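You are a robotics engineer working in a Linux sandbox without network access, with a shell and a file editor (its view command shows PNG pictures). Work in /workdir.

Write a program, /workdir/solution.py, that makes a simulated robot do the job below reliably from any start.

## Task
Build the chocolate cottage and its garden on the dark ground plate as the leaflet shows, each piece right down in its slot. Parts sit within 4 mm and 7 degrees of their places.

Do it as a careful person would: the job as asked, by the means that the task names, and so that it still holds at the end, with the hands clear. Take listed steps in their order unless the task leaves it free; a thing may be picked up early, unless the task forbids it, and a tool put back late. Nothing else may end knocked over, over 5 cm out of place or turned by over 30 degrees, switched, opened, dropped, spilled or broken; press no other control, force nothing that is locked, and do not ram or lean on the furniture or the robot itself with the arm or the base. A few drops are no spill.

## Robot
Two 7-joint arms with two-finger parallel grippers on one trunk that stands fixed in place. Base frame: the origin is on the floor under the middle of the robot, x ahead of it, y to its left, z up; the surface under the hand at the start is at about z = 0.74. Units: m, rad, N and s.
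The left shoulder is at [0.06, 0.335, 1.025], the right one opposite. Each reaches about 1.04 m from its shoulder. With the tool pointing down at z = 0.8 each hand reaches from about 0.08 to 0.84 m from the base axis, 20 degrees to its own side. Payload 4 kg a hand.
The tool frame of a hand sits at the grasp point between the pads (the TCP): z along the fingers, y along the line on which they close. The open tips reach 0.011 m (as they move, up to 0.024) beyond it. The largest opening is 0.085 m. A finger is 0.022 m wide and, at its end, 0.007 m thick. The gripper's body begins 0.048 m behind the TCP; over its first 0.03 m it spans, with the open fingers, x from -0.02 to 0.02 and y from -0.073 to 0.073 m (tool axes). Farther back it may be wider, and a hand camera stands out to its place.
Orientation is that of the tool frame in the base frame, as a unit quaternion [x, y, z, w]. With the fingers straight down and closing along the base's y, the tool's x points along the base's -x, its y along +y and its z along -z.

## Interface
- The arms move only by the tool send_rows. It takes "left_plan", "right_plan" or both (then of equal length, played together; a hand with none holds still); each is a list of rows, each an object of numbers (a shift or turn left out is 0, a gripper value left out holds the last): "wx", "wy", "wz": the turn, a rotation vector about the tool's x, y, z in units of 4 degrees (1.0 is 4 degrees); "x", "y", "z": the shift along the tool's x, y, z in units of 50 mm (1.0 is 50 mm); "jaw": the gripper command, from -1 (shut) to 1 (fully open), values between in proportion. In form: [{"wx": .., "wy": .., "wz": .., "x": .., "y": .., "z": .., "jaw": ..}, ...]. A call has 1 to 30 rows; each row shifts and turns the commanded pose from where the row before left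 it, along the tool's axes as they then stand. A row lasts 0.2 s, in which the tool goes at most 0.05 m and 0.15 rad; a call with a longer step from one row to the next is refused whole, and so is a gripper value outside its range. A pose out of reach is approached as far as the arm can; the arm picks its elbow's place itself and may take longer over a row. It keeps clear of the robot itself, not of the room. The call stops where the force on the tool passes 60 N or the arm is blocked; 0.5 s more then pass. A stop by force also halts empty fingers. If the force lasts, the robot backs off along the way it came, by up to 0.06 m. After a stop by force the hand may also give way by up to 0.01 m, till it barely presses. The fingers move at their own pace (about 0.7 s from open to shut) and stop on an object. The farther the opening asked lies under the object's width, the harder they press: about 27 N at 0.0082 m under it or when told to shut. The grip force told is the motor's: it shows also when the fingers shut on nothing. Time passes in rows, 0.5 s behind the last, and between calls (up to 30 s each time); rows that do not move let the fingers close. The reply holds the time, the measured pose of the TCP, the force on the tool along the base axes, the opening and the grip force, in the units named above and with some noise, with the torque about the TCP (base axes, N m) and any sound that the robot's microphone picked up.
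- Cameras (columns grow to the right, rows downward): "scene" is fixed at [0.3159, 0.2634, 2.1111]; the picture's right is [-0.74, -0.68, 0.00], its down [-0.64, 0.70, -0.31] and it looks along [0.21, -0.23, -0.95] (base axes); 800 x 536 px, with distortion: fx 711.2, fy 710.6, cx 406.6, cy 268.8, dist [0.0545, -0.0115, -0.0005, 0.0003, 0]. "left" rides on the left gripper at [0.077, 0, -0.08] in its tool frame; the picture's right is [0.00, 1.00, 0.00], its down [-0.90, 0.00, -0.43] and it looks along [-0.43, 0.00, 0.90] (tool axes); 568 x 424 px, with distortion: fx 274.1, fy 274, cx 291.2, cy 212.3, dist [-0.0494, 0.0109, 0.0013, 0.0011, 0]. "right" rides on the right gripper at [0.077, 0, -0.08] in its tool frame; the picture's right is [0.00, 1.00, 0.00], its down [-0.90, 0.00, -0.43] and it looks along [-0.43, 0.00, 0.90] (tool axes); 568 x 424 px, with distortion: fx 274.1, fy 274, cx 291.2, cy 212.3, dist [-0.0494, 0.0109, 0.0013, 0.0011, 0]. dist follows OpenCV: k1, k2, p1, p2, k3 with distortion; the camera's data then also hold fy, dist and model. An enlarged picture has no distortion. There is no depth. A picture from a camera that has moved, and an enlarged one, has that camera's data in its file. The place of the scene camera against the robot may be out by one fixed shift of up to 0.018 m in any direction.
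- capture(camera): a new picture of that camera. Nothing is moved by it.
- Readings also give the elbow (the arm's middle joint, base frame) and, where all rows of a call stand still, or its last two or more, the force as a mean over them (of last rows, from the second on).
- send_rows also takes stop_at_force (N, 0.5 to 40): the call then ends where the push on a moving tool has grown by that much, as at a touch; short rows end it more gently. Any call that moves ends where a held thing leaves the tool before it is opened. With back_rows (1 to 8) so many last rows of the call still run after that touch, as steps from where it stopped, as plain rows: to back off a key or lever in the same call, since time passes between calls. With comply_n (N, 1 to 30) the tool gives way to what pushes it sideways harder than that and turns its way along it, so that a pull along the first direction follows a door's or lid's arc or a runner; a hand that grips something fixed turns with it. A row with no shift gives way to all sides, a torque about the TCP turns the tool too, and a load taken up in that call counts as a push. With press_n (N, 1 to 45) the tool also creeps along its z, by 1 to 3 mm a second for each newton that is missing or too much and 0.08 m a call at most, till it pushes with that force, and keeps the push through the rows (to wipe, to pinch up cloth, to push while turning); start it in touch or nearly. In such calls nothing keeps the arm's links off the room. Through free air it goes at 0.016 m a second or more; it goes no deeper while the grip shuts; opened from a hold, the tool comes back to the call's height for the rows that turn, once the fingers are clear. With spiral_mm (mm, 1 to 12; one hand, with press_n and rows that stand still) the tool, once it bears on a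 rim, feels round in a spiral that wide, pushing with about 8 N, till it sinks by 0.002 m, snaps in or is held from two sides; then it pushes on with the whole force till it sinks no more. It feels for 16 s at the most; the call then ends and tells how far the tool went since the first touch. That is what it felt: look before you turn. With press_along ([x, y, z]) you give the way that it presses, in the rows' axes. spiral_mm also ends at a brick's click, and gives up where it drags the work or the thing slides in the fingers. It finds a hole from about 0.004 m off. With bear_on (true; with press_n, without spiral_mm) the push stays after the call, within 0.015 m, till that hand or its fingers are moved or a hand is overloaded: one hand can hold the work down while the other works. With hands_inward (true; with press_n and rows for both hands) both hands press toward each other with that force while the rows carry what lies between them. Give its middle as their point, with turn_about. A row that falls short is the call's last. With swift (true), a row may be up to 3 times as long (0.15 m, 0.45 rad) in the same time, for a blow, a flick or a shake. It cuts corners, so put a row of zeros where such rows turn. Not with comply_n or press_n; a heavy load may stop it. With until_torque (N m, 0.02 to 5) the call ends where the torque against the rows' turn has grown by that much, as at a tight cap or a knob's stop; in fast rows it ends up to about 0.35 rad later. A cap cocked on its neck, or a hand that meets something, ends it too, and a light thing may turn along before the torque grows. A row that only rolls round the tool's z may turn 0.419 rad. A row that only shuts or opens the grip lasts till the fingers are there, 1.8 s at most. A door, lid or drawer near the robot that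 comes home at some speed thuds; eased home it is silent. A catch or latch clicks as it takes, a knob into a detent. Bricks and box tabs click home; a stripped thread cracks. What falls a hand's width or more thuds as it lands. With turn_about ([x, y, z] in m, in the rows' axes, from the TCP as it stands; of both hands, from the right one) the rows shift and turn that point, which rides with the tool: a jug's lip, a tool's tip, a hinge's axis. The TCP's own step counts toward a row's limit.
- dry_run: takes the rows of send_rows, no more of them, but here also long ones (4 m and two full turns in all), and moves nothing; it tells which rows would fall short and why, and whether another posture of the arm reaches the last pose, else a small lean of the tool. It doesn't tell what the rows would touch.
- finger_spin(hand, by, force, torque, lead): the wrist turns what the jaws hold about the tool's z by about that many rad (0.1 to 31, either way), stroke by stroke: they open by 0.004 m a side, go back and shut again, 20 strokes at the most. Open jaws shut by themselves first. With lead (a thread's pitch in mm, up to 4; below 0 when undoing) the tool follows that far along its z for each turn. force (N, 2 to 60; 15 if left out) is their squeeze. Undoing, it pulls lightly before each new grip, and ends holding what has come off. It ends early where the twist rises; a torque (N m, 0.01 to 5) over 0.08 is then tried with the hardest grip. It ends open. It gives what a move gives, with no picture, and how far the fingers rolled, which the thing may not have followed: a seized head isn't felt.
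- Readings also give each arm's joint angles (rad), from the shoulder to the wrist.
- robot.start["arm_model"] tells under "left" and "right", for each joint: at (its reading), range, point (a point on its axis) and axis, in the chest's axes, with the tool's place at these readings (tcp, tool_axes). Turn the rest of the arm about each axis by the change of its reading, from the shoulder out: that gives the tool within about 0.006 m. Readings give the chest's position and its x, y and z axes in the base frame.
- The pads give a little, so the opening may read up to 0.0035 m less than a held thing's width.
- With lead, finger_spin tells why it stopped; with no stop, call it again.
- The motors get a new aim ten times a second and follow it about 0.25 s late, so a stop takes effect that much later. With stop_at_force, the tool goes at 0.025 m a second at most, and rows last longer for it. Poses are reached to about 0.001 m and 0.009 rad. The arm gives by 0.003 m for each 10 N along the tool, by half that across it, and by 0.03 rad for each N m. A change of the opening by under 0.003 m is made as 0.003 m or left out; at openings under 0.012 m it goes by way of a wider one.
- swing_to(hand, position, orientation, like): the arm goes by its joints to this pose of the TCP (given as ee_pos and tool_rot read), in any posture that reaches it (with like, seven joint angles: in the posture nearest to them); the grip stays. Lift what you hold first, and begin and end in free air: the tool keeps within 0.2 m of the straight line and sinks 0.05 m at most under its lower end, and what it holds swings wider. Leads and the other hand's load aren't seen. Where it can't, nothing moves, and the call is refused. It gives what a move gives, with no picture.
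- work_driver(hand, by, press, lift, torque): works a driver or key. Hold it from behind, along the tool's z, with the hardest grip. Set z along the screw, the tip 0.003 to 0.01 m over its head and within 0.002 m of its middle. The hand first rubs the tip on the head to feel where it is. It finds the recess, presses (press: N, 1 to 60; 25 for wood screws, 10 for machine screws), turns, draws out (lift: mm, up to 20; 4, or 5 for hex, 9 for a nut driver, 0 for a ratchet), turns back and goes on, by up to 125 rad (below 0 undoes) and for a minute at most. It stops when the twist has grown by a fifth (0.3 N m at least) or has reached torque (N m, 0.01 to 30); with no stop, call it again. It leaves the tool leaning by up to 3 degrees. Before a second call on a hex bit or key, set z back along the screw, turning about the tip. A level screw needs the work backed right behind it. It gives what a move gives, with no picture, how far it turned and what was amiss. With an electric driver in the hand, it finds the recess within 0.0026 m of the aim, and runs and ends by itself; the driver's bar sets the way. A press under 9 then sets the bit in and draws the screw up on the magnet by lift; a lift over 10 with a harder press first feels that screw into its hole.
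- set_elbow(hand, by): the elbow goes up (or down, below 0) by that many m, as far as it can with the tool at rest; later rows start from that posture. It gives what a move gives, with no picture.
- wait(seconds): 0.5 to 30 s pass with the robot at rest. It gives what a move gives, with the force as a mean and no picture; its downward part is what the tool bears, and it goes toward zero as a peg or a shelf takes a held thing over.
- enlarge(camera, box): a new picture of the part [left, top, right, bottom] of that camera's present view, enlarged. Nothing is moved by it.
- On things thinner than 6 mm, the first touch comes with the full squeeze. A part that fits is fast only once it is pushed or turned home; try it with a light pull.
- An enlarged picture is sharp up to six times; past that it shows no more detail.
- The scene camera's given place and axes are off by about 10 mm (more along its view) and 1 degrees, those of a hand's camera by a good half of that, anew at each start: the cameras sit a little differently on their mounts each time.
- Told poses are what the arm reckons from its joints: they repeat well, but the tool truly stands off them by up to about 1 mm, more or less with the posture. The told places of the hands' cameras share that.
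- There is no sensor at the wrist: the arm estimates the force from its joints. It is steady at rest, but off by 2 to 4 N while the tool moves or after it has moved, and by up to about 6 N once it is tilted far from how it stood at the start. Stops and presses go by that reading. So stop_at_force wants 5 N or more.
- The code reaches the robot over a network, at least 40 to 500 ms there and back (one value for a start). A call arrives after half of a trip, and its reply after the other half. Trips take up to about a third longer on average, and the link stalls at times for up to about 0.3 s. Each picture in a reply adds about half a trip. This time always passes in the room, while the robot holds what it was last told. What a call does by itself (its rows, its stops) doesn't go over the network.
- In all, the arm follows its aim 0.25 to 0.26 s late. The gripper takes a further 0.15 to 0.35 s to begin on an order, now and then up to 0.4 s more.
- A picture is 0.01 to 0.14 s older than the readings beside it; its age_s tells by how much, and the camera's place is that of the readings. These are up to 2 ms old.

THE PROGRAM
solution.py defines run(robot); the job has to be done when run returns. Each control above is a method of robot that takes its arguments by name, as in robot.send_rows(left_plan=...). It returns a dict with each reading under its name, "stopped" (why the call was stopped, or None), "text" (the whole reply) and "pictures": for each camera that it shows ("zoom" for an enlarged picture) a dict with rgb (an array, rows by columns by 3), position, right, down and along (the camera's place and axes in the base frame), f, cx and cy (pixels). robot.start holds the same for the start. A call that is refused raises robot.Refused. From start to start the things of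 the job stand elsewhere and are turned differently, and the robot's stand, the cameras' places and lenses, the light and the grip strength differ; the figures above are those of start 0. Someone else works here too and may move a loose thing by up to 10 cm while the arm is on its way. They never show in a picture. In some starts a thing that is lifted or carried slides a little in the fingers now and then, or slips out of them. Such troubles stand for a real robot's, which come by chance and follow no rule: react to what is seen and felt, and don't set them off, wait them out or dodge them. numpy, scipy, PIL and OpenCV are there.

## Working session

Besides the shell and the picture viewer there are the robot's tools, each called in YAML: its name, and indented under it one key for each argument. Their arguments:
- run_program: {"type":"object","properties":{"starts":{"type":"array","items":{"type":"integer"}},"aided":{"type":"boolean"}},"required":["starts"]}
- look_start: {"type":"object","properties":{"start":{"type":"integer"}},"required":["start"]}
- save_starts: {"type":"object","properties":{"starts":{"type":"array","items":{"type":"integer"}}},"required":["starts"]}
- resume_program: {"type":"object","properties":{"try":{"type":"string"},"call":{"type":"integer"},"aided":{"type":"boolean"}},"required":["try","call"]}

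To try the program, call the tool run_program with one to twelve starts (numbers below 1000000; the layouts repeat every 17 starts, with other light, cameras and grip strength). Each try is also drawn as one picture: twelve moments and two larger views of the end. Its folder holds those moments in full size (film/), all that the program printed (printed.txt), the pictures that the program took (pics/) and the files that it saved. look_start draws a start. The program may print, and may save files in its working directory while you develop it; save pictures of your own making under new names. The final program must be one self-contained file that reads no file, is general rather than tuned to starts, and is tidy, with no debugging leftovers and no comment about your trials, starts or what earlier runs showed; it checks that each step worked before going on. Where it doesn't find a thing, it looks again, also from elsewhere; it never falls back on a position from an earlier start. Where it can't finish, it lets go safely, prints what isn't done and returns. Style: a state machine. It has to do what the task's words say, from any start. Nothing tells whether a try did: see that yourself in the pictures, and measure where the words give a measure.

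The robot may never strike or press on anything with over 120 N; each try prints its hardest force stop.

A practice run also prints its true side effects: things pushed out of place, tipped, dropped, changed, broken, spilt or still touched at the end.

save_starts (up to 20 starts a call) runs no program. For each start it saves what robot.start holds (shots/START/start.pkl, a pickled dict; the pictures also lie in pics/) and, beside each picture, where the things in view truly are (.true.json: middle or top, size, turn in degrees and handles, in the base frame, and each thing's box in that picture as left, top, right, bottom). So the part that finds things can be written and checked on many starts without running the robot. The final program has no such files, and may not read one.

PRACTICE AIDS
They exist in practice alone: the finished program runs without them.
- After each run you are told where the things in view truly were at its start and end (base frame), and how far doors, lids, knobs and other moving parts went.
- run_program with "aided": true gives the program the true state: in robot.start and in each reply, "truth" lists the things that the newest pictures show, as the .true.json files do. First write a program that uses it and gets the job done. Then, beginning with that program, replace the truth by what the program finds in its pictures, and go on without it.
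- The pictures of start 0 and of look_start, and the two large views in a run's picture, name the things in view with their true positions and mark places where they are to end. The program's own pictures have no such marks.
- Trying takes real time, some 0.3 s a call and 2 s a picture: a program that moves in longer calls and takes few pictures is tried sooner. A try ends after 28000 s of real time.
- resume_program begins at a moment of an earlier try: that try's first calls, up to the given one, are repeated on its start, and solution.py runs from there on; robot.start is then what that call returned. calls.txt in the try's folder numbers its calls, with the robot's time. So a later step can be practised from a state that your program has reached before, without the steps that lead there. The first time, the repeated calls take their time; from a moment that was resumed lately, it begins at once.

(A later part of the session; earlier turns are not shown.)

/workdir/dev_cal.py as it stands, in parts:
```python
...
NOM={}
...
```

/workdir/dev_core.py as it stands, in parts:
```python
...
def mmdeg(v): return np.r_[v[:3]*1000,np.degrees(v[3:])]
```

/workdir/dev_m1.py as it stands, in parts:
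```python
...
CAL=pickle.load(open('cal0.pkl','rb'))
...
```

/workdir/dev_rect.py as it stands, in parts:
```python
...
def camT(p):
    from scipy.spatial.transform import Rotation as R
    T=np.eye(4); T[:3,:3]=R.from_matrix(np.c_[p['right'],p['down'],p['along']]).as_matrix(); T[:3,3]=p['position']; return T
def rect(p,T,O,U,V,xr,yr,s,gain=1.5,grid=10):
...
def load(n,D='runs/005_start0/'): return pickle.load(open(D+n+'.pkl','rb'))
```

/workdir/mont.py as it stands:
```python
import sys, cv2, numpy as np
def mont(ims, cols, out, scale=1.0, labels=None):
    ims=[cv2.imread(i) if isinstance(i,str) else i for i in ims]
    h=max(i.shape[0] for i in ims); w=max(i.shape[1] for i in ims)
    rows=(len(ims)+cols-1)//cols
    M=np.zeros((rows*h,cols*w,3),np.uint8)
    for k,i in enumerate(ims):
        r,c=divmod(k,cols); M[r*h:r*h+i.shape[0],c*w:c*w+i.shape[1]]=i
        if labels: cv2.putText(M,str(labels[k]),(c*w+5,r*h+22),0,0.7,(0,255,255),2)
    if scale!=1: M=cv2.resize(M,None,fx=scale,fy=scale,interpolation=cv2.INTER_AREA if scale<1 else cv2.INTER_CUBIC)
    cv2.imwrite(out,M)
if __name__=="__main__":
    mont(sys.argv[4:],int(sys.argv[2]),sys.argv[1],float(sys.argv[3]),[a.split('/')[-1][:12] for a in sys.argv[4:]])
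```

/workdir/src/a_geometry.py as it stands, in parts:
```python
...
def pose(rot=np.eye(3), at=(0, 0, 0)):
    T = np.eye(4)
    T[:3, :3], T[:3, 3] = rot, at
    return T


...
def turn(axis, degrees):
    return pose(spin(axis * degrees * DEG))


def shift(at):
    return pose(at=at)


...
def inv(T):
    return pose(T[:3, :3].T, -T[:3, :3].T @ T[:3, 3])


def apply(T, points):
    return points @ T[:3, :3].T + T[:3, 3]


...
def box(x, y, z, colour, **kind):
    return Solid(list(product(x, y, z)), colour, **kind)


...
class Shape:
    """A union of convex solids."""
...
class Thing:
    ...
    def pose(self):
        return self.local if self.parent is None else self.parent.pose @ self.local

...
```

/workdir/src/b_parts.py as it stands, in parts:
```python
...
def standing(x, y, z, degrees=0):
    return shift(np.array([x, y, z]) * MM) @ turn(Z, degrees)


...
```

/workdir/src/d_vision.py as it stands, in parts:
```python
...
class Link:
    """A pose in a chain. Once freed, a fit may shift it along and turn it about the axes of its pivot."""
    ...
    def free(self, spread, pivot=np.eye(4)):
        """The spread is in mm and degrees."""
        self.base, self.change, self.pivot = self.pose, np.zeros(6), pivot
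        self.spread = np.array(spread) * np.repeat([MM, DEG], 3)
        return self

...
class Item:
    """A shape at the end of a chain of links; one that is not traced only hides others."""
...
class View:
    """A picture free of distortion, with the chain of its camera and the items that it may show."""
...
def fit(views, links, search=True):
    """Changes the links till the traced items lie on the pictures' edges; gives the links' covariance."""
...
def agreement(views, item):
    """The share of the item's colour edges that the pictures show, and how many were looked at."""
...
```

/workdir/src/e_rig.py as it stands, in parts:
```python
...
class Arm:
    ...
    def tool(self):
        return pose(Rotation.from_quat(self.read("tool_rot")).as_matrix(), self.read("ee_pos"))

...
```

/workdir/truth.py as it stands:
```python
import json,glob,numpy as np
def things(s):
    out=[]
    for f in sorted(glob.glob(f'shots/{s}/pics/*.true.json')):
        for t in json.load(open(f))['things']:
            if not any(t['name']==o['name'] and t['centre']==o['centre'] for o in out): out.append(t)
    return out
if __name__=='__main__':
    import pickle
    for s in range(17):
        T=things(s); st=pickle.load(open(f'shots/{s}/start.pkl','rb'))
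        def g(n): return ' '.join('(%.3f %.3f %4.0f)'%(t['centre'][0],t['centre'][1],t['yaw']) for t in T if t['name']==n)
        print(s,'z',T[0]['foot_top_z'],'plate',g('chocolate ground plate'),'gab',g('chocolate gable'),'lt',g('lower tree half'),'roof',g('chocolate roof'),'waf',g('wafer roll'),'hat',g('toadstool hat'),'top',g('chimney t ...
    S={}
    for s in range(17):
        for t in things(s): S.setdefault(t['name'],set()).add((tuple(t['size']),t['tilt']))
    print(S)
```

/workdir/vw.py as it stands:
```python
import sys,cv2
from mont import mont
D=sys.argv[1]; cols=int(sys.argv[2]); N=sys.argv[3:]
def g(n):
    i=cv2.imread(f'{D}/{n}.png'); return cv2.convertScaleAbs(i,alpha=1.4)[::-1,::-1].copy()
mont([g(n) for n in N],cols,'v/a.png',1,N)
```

run_program:
  starts: [0]

```text
start 0: the program crashed; ended at 272 s after 162 calls; force stops 0; side effects: ct cap is still touched; picture: runs/006_start0/film.png
truly, at the start (base frame, m): chocolate ground plate middle [0.722, -0.071, 0.748], turned -95.0 degrees; chocolate gable middle [0.709, 0.341, 0.792], turned -82.0 degrees; chocolate gable middle [0.66, 0.334, 0.792], turned -82.0 degrees; chocolate side wall middle [0.61, 0.327, 0.775], turned -82.0 degrees; chocolate side wall middle [0.561, 0.32, 0.775], turned -82.0 degrees; pink chocolate door middle [0.578, 0.201, 0.77], turned -82.0 degrees; chocolate chimney middle [0.711, 0.22, 0.799], turned -82.0 degrees; toadstool stalk middle [0.642, 0.21, 0.76], turned -82.0 degrees; lower tree half middle [0.662, -0.295, 0.787], turned -98.0 degrees; upper tree half middle [0.65, -0.384, 0.794], turned -98.0 degrees; chocolate fence middle [0.613, -0.288, 0.762], turned -98.0 degrees; chocolate fence middle [0.6, -0.377, 0.762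], turned -98.0 degrees; chocolate fence middle [0.563, -0.281, 0.762], turned -98.0 degrees; chocolate roof middle [0.789, -0.274, 0.749], turned -93.0 degrees; chocolate roof middle [0.832, -0.379, 0.749], turned -111.0 degrees; wafer roll middle [0.726, -0.507, 0.745], turned -119.0 degrees
truly, at the end (base frame, m): chocolate ground plate middle [0.722, -0.071, 0.748], turned -95.0 degrees; chocolate gable middle [0.709, 0.341, 0.792], turned -82.0 degrees; chocolate gable middle [0.66, 0.334, 0.792], turned -82.0 degrees; chocolate side wall middle [0.61, 0.327, 0.775], turned -82.0 degrees; pink chocolate door middle [0.578, 0.201, 0.77], turned -82.0 degrees; chocolate chimney middle [0.711, 0.22, 0.799], turned -82.0 degrees; lower tree half middle [0.662, -0.295, 0.787], turned -98.0 degrees; upper tree half middle [0.65, -0.384, 0.794], turned -98.0 degrees; chocolate fence middle [0.613, -0.288, 0.762], turned -98.0 degrees; chocolate fence middle [0.6, -0.377, 0.762], turned -98.0 degrees; chocolate fence middle [0.644, -0.114, 0.766], turned -95.0 degrees; chocolate roof middle [0.79, -0.275, 0.749], turned -93.0 degrees; chocolate roof middle [0.832, -0.379, 0.749], turned -111.0 degrees; wafer roll middle [0.726, -0.507, 0.745], turned -119.0 degrees; chimney top middle [0.79, 0.294, 0.749], turned -73.0 degrees; toadstool hat middle [0.754, 0.166, 0.943], turned -115.0 degrees
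 swing [0. 0.] asked [-0.44  1.05 -0.4   1.65 -1.2   1.38 -0.55] got [-0.45  1.05 -0.42  1.66 -1.19  1.37 -0.55]
no posture [[ 0.05  0.82 -0.57  0.63]
 [ 0.07 -0.57 -0.82  0.09]
 [-1.    0.   -0.09  0.99]
 [ 0.    0.    0.    1.  ]]
left swing [0. 0.] asked [-0.6   0.8  -1.27  1.4   0.06  1.06 -1.99] got [-0.58  0.77 -1.2   1.4  -0.02  1.07 -1.93]
left swing [0. 0.] asked [-0.8   0.62 -1.47  1.63  0.63  1.46  2.42] got [-0.8   0.62 -1.47  1.63  0.62  1.46  2.42]
right swing [0. 0.] asked [-0.35  0.95 -1.15  1.14  1.07  1.24 -0.72] got [-0.34  0.92 -1.08  1.14  1.    1.21 -0.69]
right swing [0. 0.] asked [-0.81  0.63 -1.47  1.63  0.63  1.46  2.42] got [-0.8   0.62 -1.47  1.63  0.62  1.46  2.42]
left swing [0. 0.] asked [-0.11  0.99 -1.09  0.99  1.07  1.29 -0.76] got [-0.1   0.96 -1.02  0.99  1.    1.26 -0.74]
hat at pos [792.7 166.9 768.4] F [-1.  -0.3 -0.4] M [ 0.08 -0.12  0.19] open 0.0605 0.0 None t 268.1
shut pos [793.7 166.7 771.4] F [-0.3 -0.1  3.2] M [0.   0.02 0.2 ] open 0.0295 26.6 None t 270.1
Traceback (most recent call last):
  File "solution.py", line 806, in call
    reply = getattr(self.robot, control)(**arguments)
Refused: it found no way there; nothing moved

During handling of the above exception, another exception occurred:

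Traceback (most recent call last):
  File "solution.py", line 942, in run
    go(L,show)
    ~~^^^^^^^^
  File "solution.py", line 884, in go
    arm.swing(T,ps[0][1][0]); arm.rig.call('wait',seconds=0.5)
    ~~~~~~~~~^^^^^^^^^^^^^^^
  File "solution.py", line 866, in swing
    self.rig.call("swing_to", hand=self.hand, position=target[:3, 3].tolist(), like=posture.tolist(),
    ~~~~~~~~~~~~~^^^^^^^^^^^^^^^^^^^^^^^^^^^^^^^^^^^^^^^^^^^^^^^^^^^^^^^^^^^^^^^^^^^^^^^^^^^^^^^^^^^^
  File "solution.py", line 808, in call
    raise Setback(f"{control} was refused: {refusal}")
<run_path>.Setback: swing_to was refused: it found no way there; nothing moved
```

```bash
cd /workdir; head -75 runs/006_start0/printed.txt | cut -c1-260; python3 vw.py runs/006_start0 3 f0z f0r f0d f2d f3d fend
```

```text
right swing [0. 0.] asked [-0.39  0.67 -0.91  1.34  0.52  1.37  0.93] got [-0.39  0.67 -0.91  1.34  0.52  1.38  0.93]
at pos [ 562.7 -280.9  788.7] F [-1.  -0.4  1.1] M [-0.03 -0.03 -0.11] open 0.0305 0.1 None t 15.1
shut pos [ 562.7 -281.1  788.9] F [-1.  -0.5  1.3] M [-0.01 -0.04 -0.11] open 0.006 25.2 None t 16.6
time_s: 16.6
left_ee_pos: [0.5201, 0.1566, 0.9807]
left_tool_rot: [0.0, 1.0, 0.0, -0.001]
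left_force: [-0.5, 0.7, 0.0]
left_mean force: [-0.5, 0.64, -0.06]
left_moment: [0.0, -0.04, 0.05]
left_opening: 0.0853
left_gripper_force: 0.0
left_joint angles: [-0.075, 0.595, -0.74, 1.414, 0.405, 1.288, 2.45]
left_elbow: [0.2911, 0.3542, 1.376]
right_ee_pos: [0.5627, -0.2811, 0.7889]
right_tool_rot: [0.754, 0.657, 0.002, 0.001]
right_force: [-1.0, -0.5, 1.3]
right_mean force: [-1.03, -0.51, 1.2]
right_moment: [-0.01, -0.04, -0.11]
right_opening: 0.006
right_gripper_force: 25.2
right_joint angles: [-0.337, 0.913, -0.749, 1.614, 0.745, 0.916, 0.744]
right_elbow: [0.3687, -0.4461, 1.2851]
right joints allow a turn about the tool's z of: [5.236, -2.618]
chest position: [0.0001, 0.0002, 1.0247]
chest axes: [[1.0, 0.0, 0.0], [0.0, 1.0, 0.0], [0.0, 0.0, 1.0]]
lift pos [ 563.4 -281.   809.6] F [ 0.   0.6 -0.8] M [-0.21  0.29 -0.21] open 0.006 25.4 None t 18.2
left swing [0. 0.] asked [-0.03  1.08 -0.99  1.04  0.5   1.1  -2.24] got [-0.01  1.05 -0.9   1.04  0.41  1.07 -2.19]
--- 0 0 above pos [ 0.17  0.79 59.  ] F [-0.6  1.2  0. ] M [-0.15  0.02 -0.04] open 0.006 25.5 None t 43.2
down pos [-0.05 -0.13 44.8 ] F [-3.  -0.9  7.1] M [-0.06 -0.19 -0.05] open 0.006 25.4 None t 46.6
time_s: 46.6
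left_ee_pos: [0.6442, -0.0017, 0.8963]
left_tool_rot: [0.691, 0.689, -0.152, 0.154]
left_force: [-1.0, 0.4, -0.2]
left_moment: [0.1, -0.14, 0.31]
left_opening: 0.0853
left_gripper_force: 0.0
left_joint angles: [-0.014, 1.049, -0.902, 1.042, 0.414, 1.075, -2.194]
left_elbow: [0.4219, 0.3429, 1.239]
right_ee_pos: [0.6438, -0.1143, 0.7928]
right_tool_rot: [0.74, 0.672, 0.001, -0.001]
right_force: [-3.0, -0.9, 7.1]
right_moment: [-0.06, -0.19, -0.05]
right_opening: 0.006
right_gripper_force: 25.4
right_joint angles: [0.052, 1.103, -0.731, 1.091, 0.7, 1.18, 0.728]
right_elbow: [0.4339, -0.3168, 1.2179]
right joints allow a turn about the tool's z of: [4.538, -2.443]
chest position: [-0.0001, 0.0002, 1.0247]
chest axes: [[1.0, 0.0, 0.0002], [0.0, 1.0, 0.0], [-0.0002, 0.0, 1.0]]
rest pos [-0.17  0.06 44.8 ] F [-2.8 -0.8  7.1] M [-0.04 -0.22 -0.06] open 0.006 25.2 None t 47.9
--- 0 1 above pos [-0.03  0.78 58.8 ] F [-1.1  0.5  0.3] M [-0.19 -0.19  0.16] open 0.006 25.4 None t 53.9
down pos [ 0.05  0.98 53.9 ] F [-0.7  0.4  2.4] M [-0.17 -0.04  0.17] open 0.006 25.2 stopped in row 6 (right hand): the force on the tool changed by as much as was asked; the commanded pose now lies on the row's line, as far along as the tool got t 56.1
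rest pos [ 0.05  1.08 53.9 ] F [-0.6  0.4  2.2] M [-0.18 -0.05  0.17] open 0.006 25.8 None t 57.3
--- 0 2 above pos [-0.2   1.56 59.4 ] F [-0.8  0.1  0.7] M [-0.08 -0.03  0.06] open 0.006 25.6 None t 63.4
down pos [ 0.13  2.4  53.9 ] F [-1.   1.3  1.4] M [-0.17 -0.04  0.17] open 0.006 25.4 stopped in row 7 (right hand): the force on the tool changed by as much as was asked; the commanded pose now lies on the row's line, as far along as the tool got t 65.5
rest pos [ 0.12  2.5  53.9 ] F [-1.2  1.5  1.4] M [-0.2  -0.09  0.17] open 0.006 25.6 None t 66.6
--- 0 3 above pos [-0.02  2.99 58.9 ] F [-1.5  0.3 -0.1] M [-0.16 -0.08  0.05] open 0.006 25.6 None t 72.8
down pos [-0.45  3.25 54.  ] F [-1.7  1.2  0.4] M [-0.32 -0.1   0.05] open 0.006 25.3 stopped in row 7 (right hand): the force on the tool changed by as much as was asked; the commanded pose now lies on the row's line, as far along as the tool got t 74.8
rest pos [-0.45  3.25 54.  ] F [-1.6  1.3  0.3] M [-0.31 -0.08  0.05] open 0.006 25.6 None t 75.9
--- 0 -1 above pos [ 0.21 -0.81 59.  ] F [-0.7 -0.1 -0.6] M [ 0.01 -0.07  0.09] open 0.006 25.7 None t 78.5
down pos [ 0.27 -0.3  45.  ] F [-1.  -0.2  2.3] M [-0.13 -0.02  0.02] open 0.006 25.6 stopped in row 10 (right hand): the force on the tool changed by as much as was asked; the commanded pose now lies on the row's line, as far along as the tool got t 81.4
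rest pos [ 0.27 -0.3  45.  ] F [-1.2 -0.2  2.1] M [-0.13 -0.01  0.02] open 0.006 25.0 None t 82.6
--- 0 -2 above pos [ 0.13 -2.12 58.8 ] F [-1.2  0.3 -0.7] M [-0.14 -0.12 -0.07] open 0.006 24.8 None t 85.0
down pos [-0.18 -2.05 53.9 ] F [0.  0.3 0. ] M [-0.15  0.09 -0.11] open 0.006 25.4 stopped in row 7 (right hand): the force on the tool changed by as much as was asked; the commanded pose now lies on the row's line, as far along as the tool got t 87.0
rest pos [-0.18 -2.05 53.9 ] F [-0.2  0.1  0.1] M [-0.12  0.07 -0.12] open 0.006 25.7 None t 88.1
--- 0 -3 above pos [-0.4  -2.97 59.3 ] F [-1.3  1.1 -0.7] M [-0.29 -0.06  0.1 ] open 0.006 25.0 None t 94.1
down pos [-0.33 -2.66 54.2 ] F [0.3 0.7 2.1] M [-0.22  0.11 -0.06] open 0.006 25.3 stopped in row 7 (right hand): the force on the tool changed by as much as was asked; the commanded pose now lies on the row's line, as far along as the tool got t 96.2
rest pos [-0.33 -2.66 54.1 ] F [0.2 0.6 2.1] M [-0.21  0.09 -0.07] open 0.006 25.3 None t 97.3
--- 1.5 0 above pos [ 2.08  0.76 59.1 ] F [-2.5  0.4 -0.8] M [-0.16 -0.19 -0.1 ] open 0.006 26.0 None t 103.5
down pos [ 1.3   0.49 54.  ] F [-1.   1.5  0.9] M [-0.32 -0.03 -0.01] open 0.006 25.1 stopped in row 7 (right hand): the force on the tool changed by as much as was asked; the commanded pose now lies on the row's line, as far along as the tool got t 105.5
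rest pos [ 1.3   0.49 54.  ] F [-1.1  1.4  0.5] M [-0.33 -0.01 -0.01] open 0.006 25.5 None t 106.7
--- -1.5 0 above pos [-1.98  0.1  58.8 ] F [ 0.4 -0.1 -1.6] M [-0.02  0.12 -0.14] open 0.006 25.6 None t 112.9
down pos [-1.35 -0.14 54.1 ] F [-0.8  0.6  1.5] M [-0.15 -0.02 -0.2 ] open 0.006 26.0 stopped in row 6 (right hand): the force on the tool changed by as much as was asked; the commanded pose now lies on the row's line, as far along as the tool got t 114.8
rest pos [-1.56 -0.06 54.1 ] F [-0.9  0.7  1.5] M [-0.15 -0.03 -0.19] open 0.006 25.8 None t 115.9
--- 3 0 above pos [ 2.7  -0.59 58.7 ] F [ 0.7  1.3 -0.5] M [-0.27  0.07  0.19] open 0.006 25.2 None t 122.3
```

View /workdir/v/a.png

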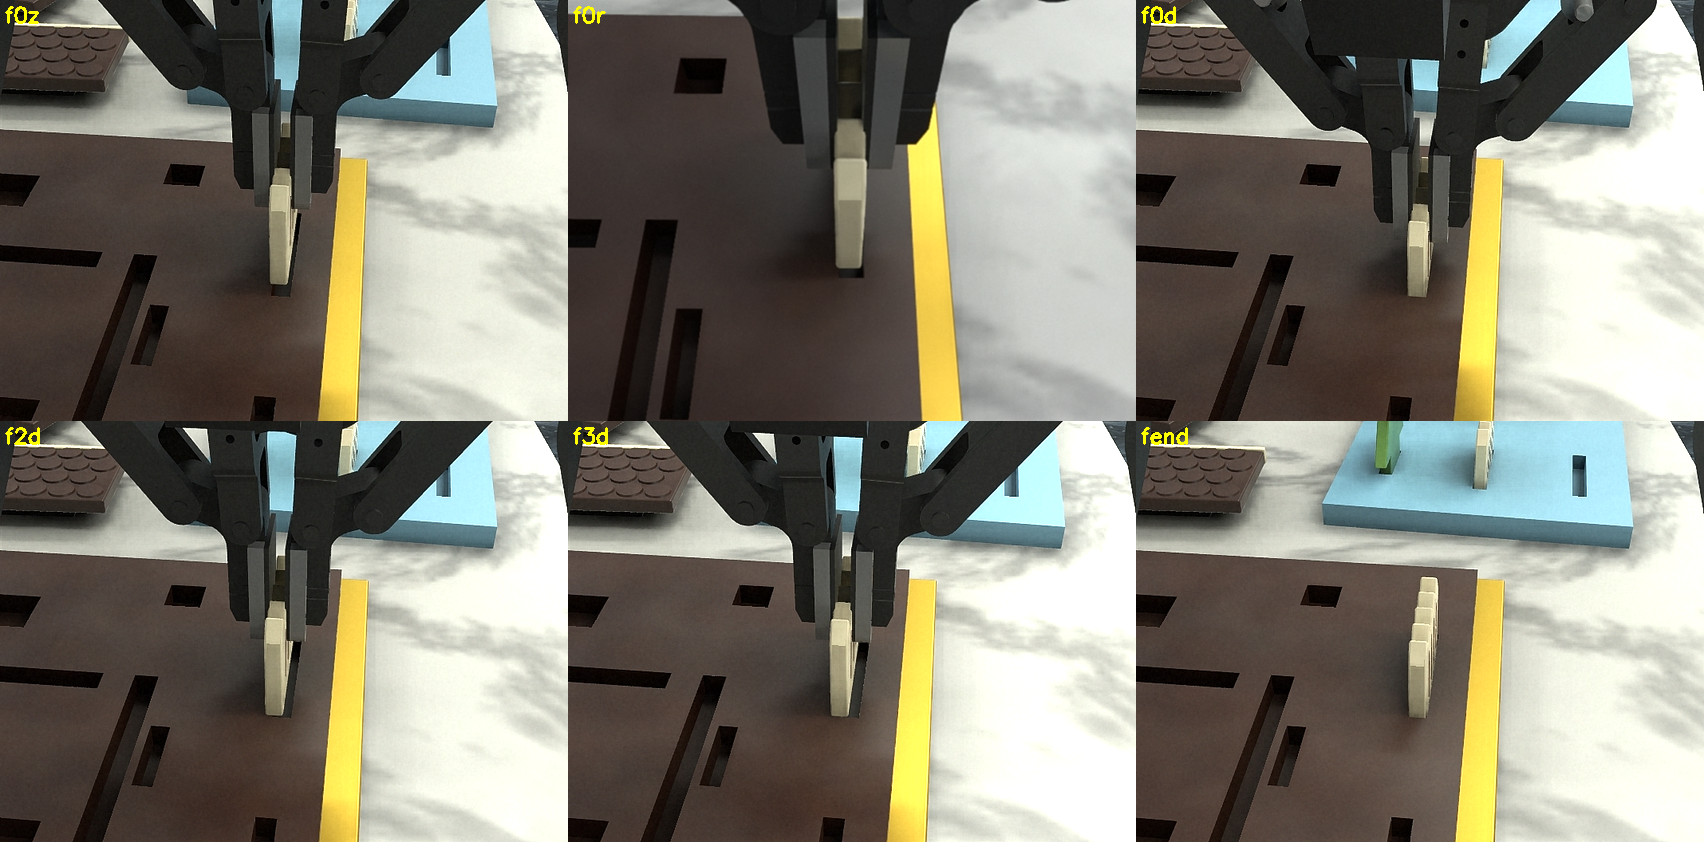

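```bash
cd /workdir; sed -n 75,100p runs/006_start0/printed.txt | cut -c1-200; python3 vw.py runs/006_start0 3 roofheld ru0z ru2z ru0 ru2 hatheld
```

```text
--- 3 0 above pos [ 2.7  -0.59 58.7 ] F [ 0.7  1.3 -0.5] M [-0.27  0.07  0.19] open 0.006 25.2 None t 122.3
down pos [ 2.01  0.45 53.9 ] F [0.9 0.3 0.6] M [-0.08  0.37  0.04] open 0.006 26.0 stopped in row 6 (right hand): the force on the tool changed by as much as was asked; the commanded pose now lies on 
rest pos [ 3.06 -0.06 53.8 ] F [ 0.8  0.9 -0.1] M [-0.16  0.33 -0.03] open 0.006 25.7 None t 125.4
--- -3 0 above pos [-2.98  0.12 58.8 ] F [-0.3  0.1 -0.2] M [-0.16  0.05  0.  ] open 0.006 25.5 None t 130.6
down pos [-3.08  0.11 54.1 ] F [-0.5  1.2  0.2] M [-0.24  0.05  0.07] open 0.006 25.4 stopped in row 7 (right hand): the force on the tool changed by as much as was asked; the commanded pose now lies 
rest pos [-3.1   0.31 54.1 ] F [-0.5  1.5 -0.1] M [-0.25  0.04  0.06] open 0.006 25.4 None t 133.8
--- 0 0 above pos [ 0.54 -1.08 59.6 ] F [ 0.   0.5 -1.2] M [-0.16  0.09 -0.04] open 0.006 25.6 None t 139.8
down pos [-0.16 -0.04 45.1 ] F [-2.8  0.8  1. ] M [-0.11 -0.28 -0.03] open 0.006 25.4 stopped in row 10 (right hand): the force on the tool changed by as much as was asked; the commanded pose now lies
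rest pos [-0.16 -0.04 45.1 ] F [-2.8  0.5  1.1] M [-0.09 -0.29 -0.02] open 0.006 25.9 None t 144.0
left swing [0. 0.] asked [-0.8   0.62 -1.47  1.63  0.63  1.46  2.42] got [-0.8   0.62 -1.47  1.63  0.62  1.46  2.42]
[[ 0.94 -0.05  0.34  0.78]
 [-0.05 -1.   -0.02 -0.27]
 [ 0.34  0.   -0.94  0.77]
 [ 0.    0.    0.    1.  ]]
right swing [0. 0.] asked [-0.35  0.95 -1.15  1.14  1.07  1.24 -0.72] got [-0.34  0.92 -1.08  1.14  1.    1.21 -0.7 ]
roof at pos [ 781.3 -274.5  769.6] F [-0.2  1.1  0.3] M [-0.2   0.13  0.17] open 0.0795 0.0 None t 179.8
roof shut pos [ 781.2 -274.4  770.5] F [-0.2  1.   0.5] M [-0.16  0.14  0.14] open 0.0573 26.7 None t 182.1
roof up pos [ 732.7 -273.5  969.2] F [-1.   1.2 -2. ] M [-0.29  0.08  0.01] open 0.0573 26.5 None t 184.3
right swing [0. 0.] asked [-0.36  1.01 -0.48  1.69 -1.29  1.27 -0.56] got [-0.36  1.01 -0.48  1.69 -1.29  1.26 -0.56]
show pos [ 550.2  -50.3 1000. ] F [-2.7  2.7 -2.2] M [-0.18 -0.19 -0.57] open 0.0573 26.9 None t 192.9
left swing [0. 0.] asked [-0.44  1.05 -0.4   1.65 -1.2   1.38 -0.55] got [-0.45  1.05 -0.42  1.66 -1.19  1.37 -0.55]
no posture [[ 0.05  0.82 -0.57  0.63]
 [ 0.07 -0.57 -0.82  0.09]
 [-1.    0.   -0.09  0.99]
 [ 0.    0.    0.    1.  ]]
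left swing [0. 0.] asked [-0.6   0.8  -1.27  1.4   0.06  1.06 -1.99] got [-0.58  0.77 -1.2   1.4  -0.02  1.07 -1.93]
```

View /workdir/v/a.png

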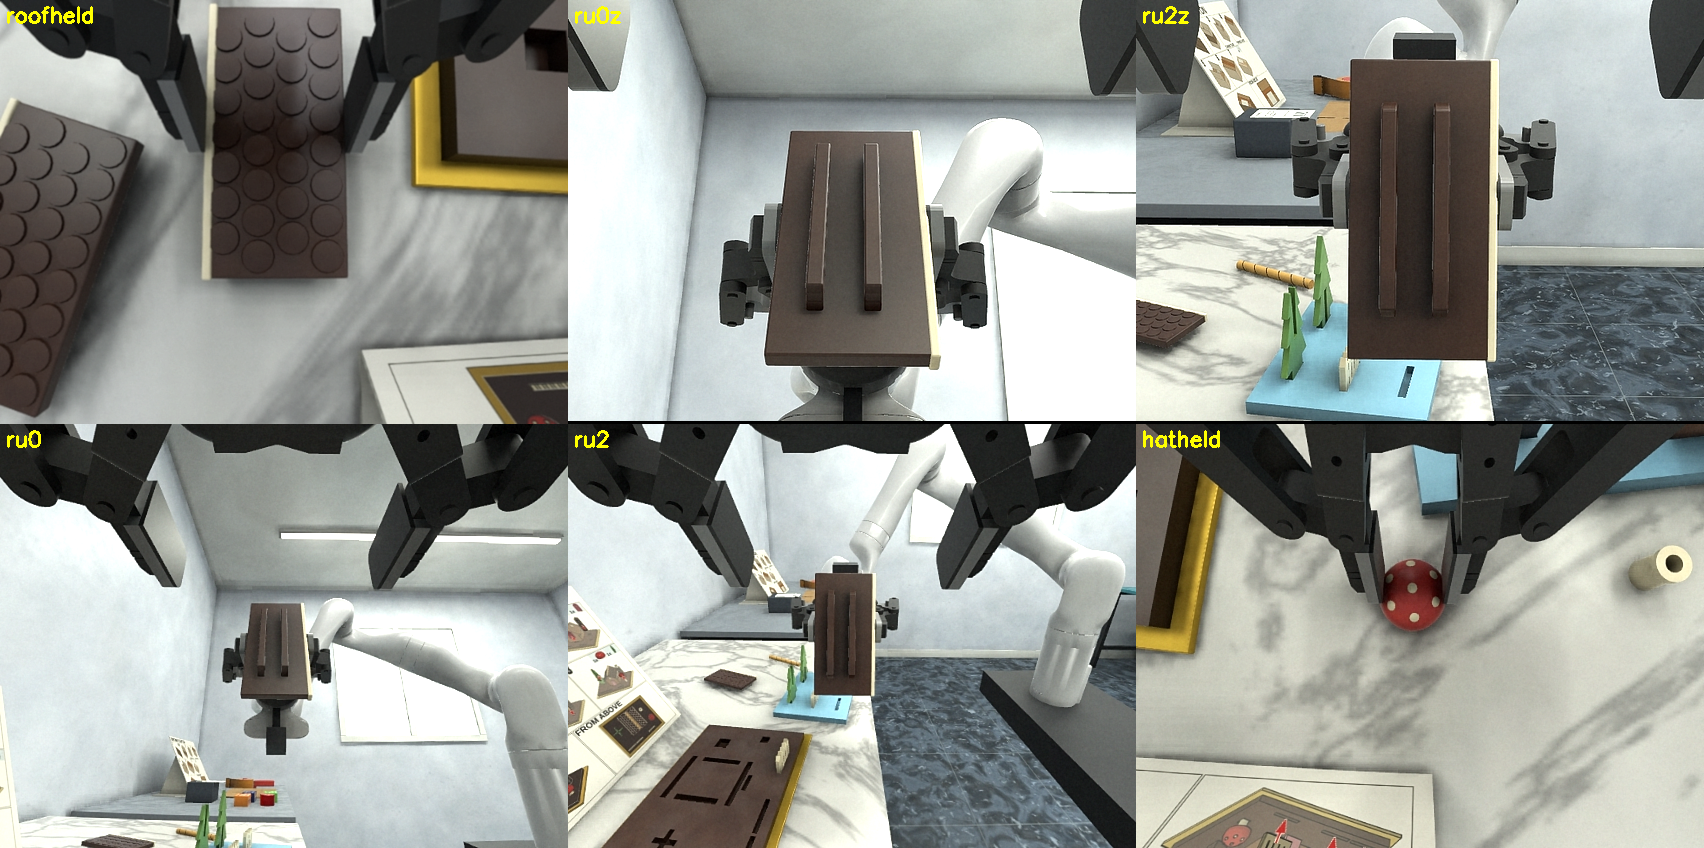

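```bash
cd /workdir; python3 truth.py | tail -1; cat dev_m1.py | head -30; cat > dev_m4.py <<'EOF'
from dev_m1 import *
D='runs/006_start0/'
ps=[load(n,D) for n in ('ru0z','ru2z')]
r=ps[0]['read']; tool=pose(Rotation.from_quat(r['right_tool_rot']).as_matrix(),r['right_ee_pos'])
DOWN=pose(np.diag([-1.,1,-1]))
g=standing(0,0,11.5)@turn(X,20)@turn(Z,-90)@DOWN@shift([0,0,-0.0195])
L=Link(tool@inv(g)).free([2,2,2,1,1,1]); 
sh=Shape([box((-28.5, 26), (-57.5, 57.5), (10, 17), "dark"), box((26, 29), (-58, 58), (10, 17.5), "cream")]+[box((x - 2.5, x + 2.5), (-40, 40), (0, 10), "dark", exact=False) for x in (-11, 11)])
it=Item(sh,[L]); vs=[View(p,[Link(camT(p)@inv(NOM['left'])@CAL['left'])],[it]) for p in ps]
fit(vs,[L]); print(mmdeg(L.change),agreement(vs,it))
T=L.pose; ims=[]
for p,v in zip(ps,vs):
    for z in (10,0):
        ims.append(rect(p,v.pose,apply(T,np.array([0,0,z/1000])),T[:3,0],T[:3,1],(-35,35),(-65,65),6,2.2,5))
mont(ims,4,'v/a.png')
EOF
python3 dev_m4.py
```

```text
{'chocolate ground plate': {((0.264, 0.204, 0.017), 0)}, 'chocolate gable': {((0.107, 0.008, 0.096), 0)}, 'chocolate side wall': {((0.082, 0.008, 0.063), 0)}, 'pink chocolate door': {((0.026, 0.006, 0.052), 0)}, 'chocolate chimney': {((0.02, 0.02, 0.111), 0)}, 'toadstool stalk': {((0.014, 0.014, 0.033), 0)}, 'lower tree half': {((0.054, 0.006, 0.087), 0)}, 'upper tree half': {((0.054, 0.006, 0.101), 0)}, 'chocolate fence': {((0.046, 0.006, 0.037), 0)}, 'chocolate roof': {((0.058, 0.116, 0.018), 0)}, 'wafer roll': {((0.011, 0.011, 0.11), 90)}}
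from dev_cal import *
CAL=pickle.load(open('cal0.pkl','rb'))
def cam(p): return camT(p)@inv(NOM[p['hand']])@CAL[p['hand']]
def face(n,c,yaw,half,xr,yr,s,z0=0.744,gain=1.4):
    p=load(n); a=np.radians(yaw); U=np.array([np.cos(a),np.sin(a),0]); V=np.array([-np.sin(a),np.cos(a),0])
    return rect(p,cam(p),np.array([c[0],c[1],z0])-V*half*MM,U,Z,xr,yr,s,gain,5 if s>7 else 10)
def top(n,c,yaw,z,xr,yr,s,gain=1.4):
    p=load(n); a=np.radians(yaw); U=np.array([np.cos(a),np.sin(a),0]); V=np.array([-np.sin(a),np.cos(a),0])
    return rect(p,cam(p),np.array([c[0],c[1],z]),U,V,xr,yr,s,gain,5 if s>7 else 10)
if __name__=='__main__':
    A=np.hstack([face('lt_0',(0.662,-0.295),-98,3,(-32,33),(0,105),8),face('ut_0',(0.65,-0.384),-98,3,(-32,33),(0,105),8),face('gab_0',(0.66,0.334),-82,4,(-58,58),(0,105),8)])
    B=np.hstack([face('fe_0',(0.563,-0.281),-98,3,(-28,28),(0,70),8),face('wall_0',(0.561,0.32),-82,4,(-47,47),(0,70),8),face('door_0',(0.578,0.201),-82,3,(-18,18),(0,70),8),face('chim_0',(0.711,0.22),-82,10,(-15,15),(0,70),8),face('chim_0',(0.711,0.22),-82,10,(-15,15),(60,130),8)])
    cv2.imwrite('v/a.png',np.vstack([A,B]))
[ 0.09  0.64 -0.19 -0.1   0.23  0.03] (0.9348958333333334, 384)
```

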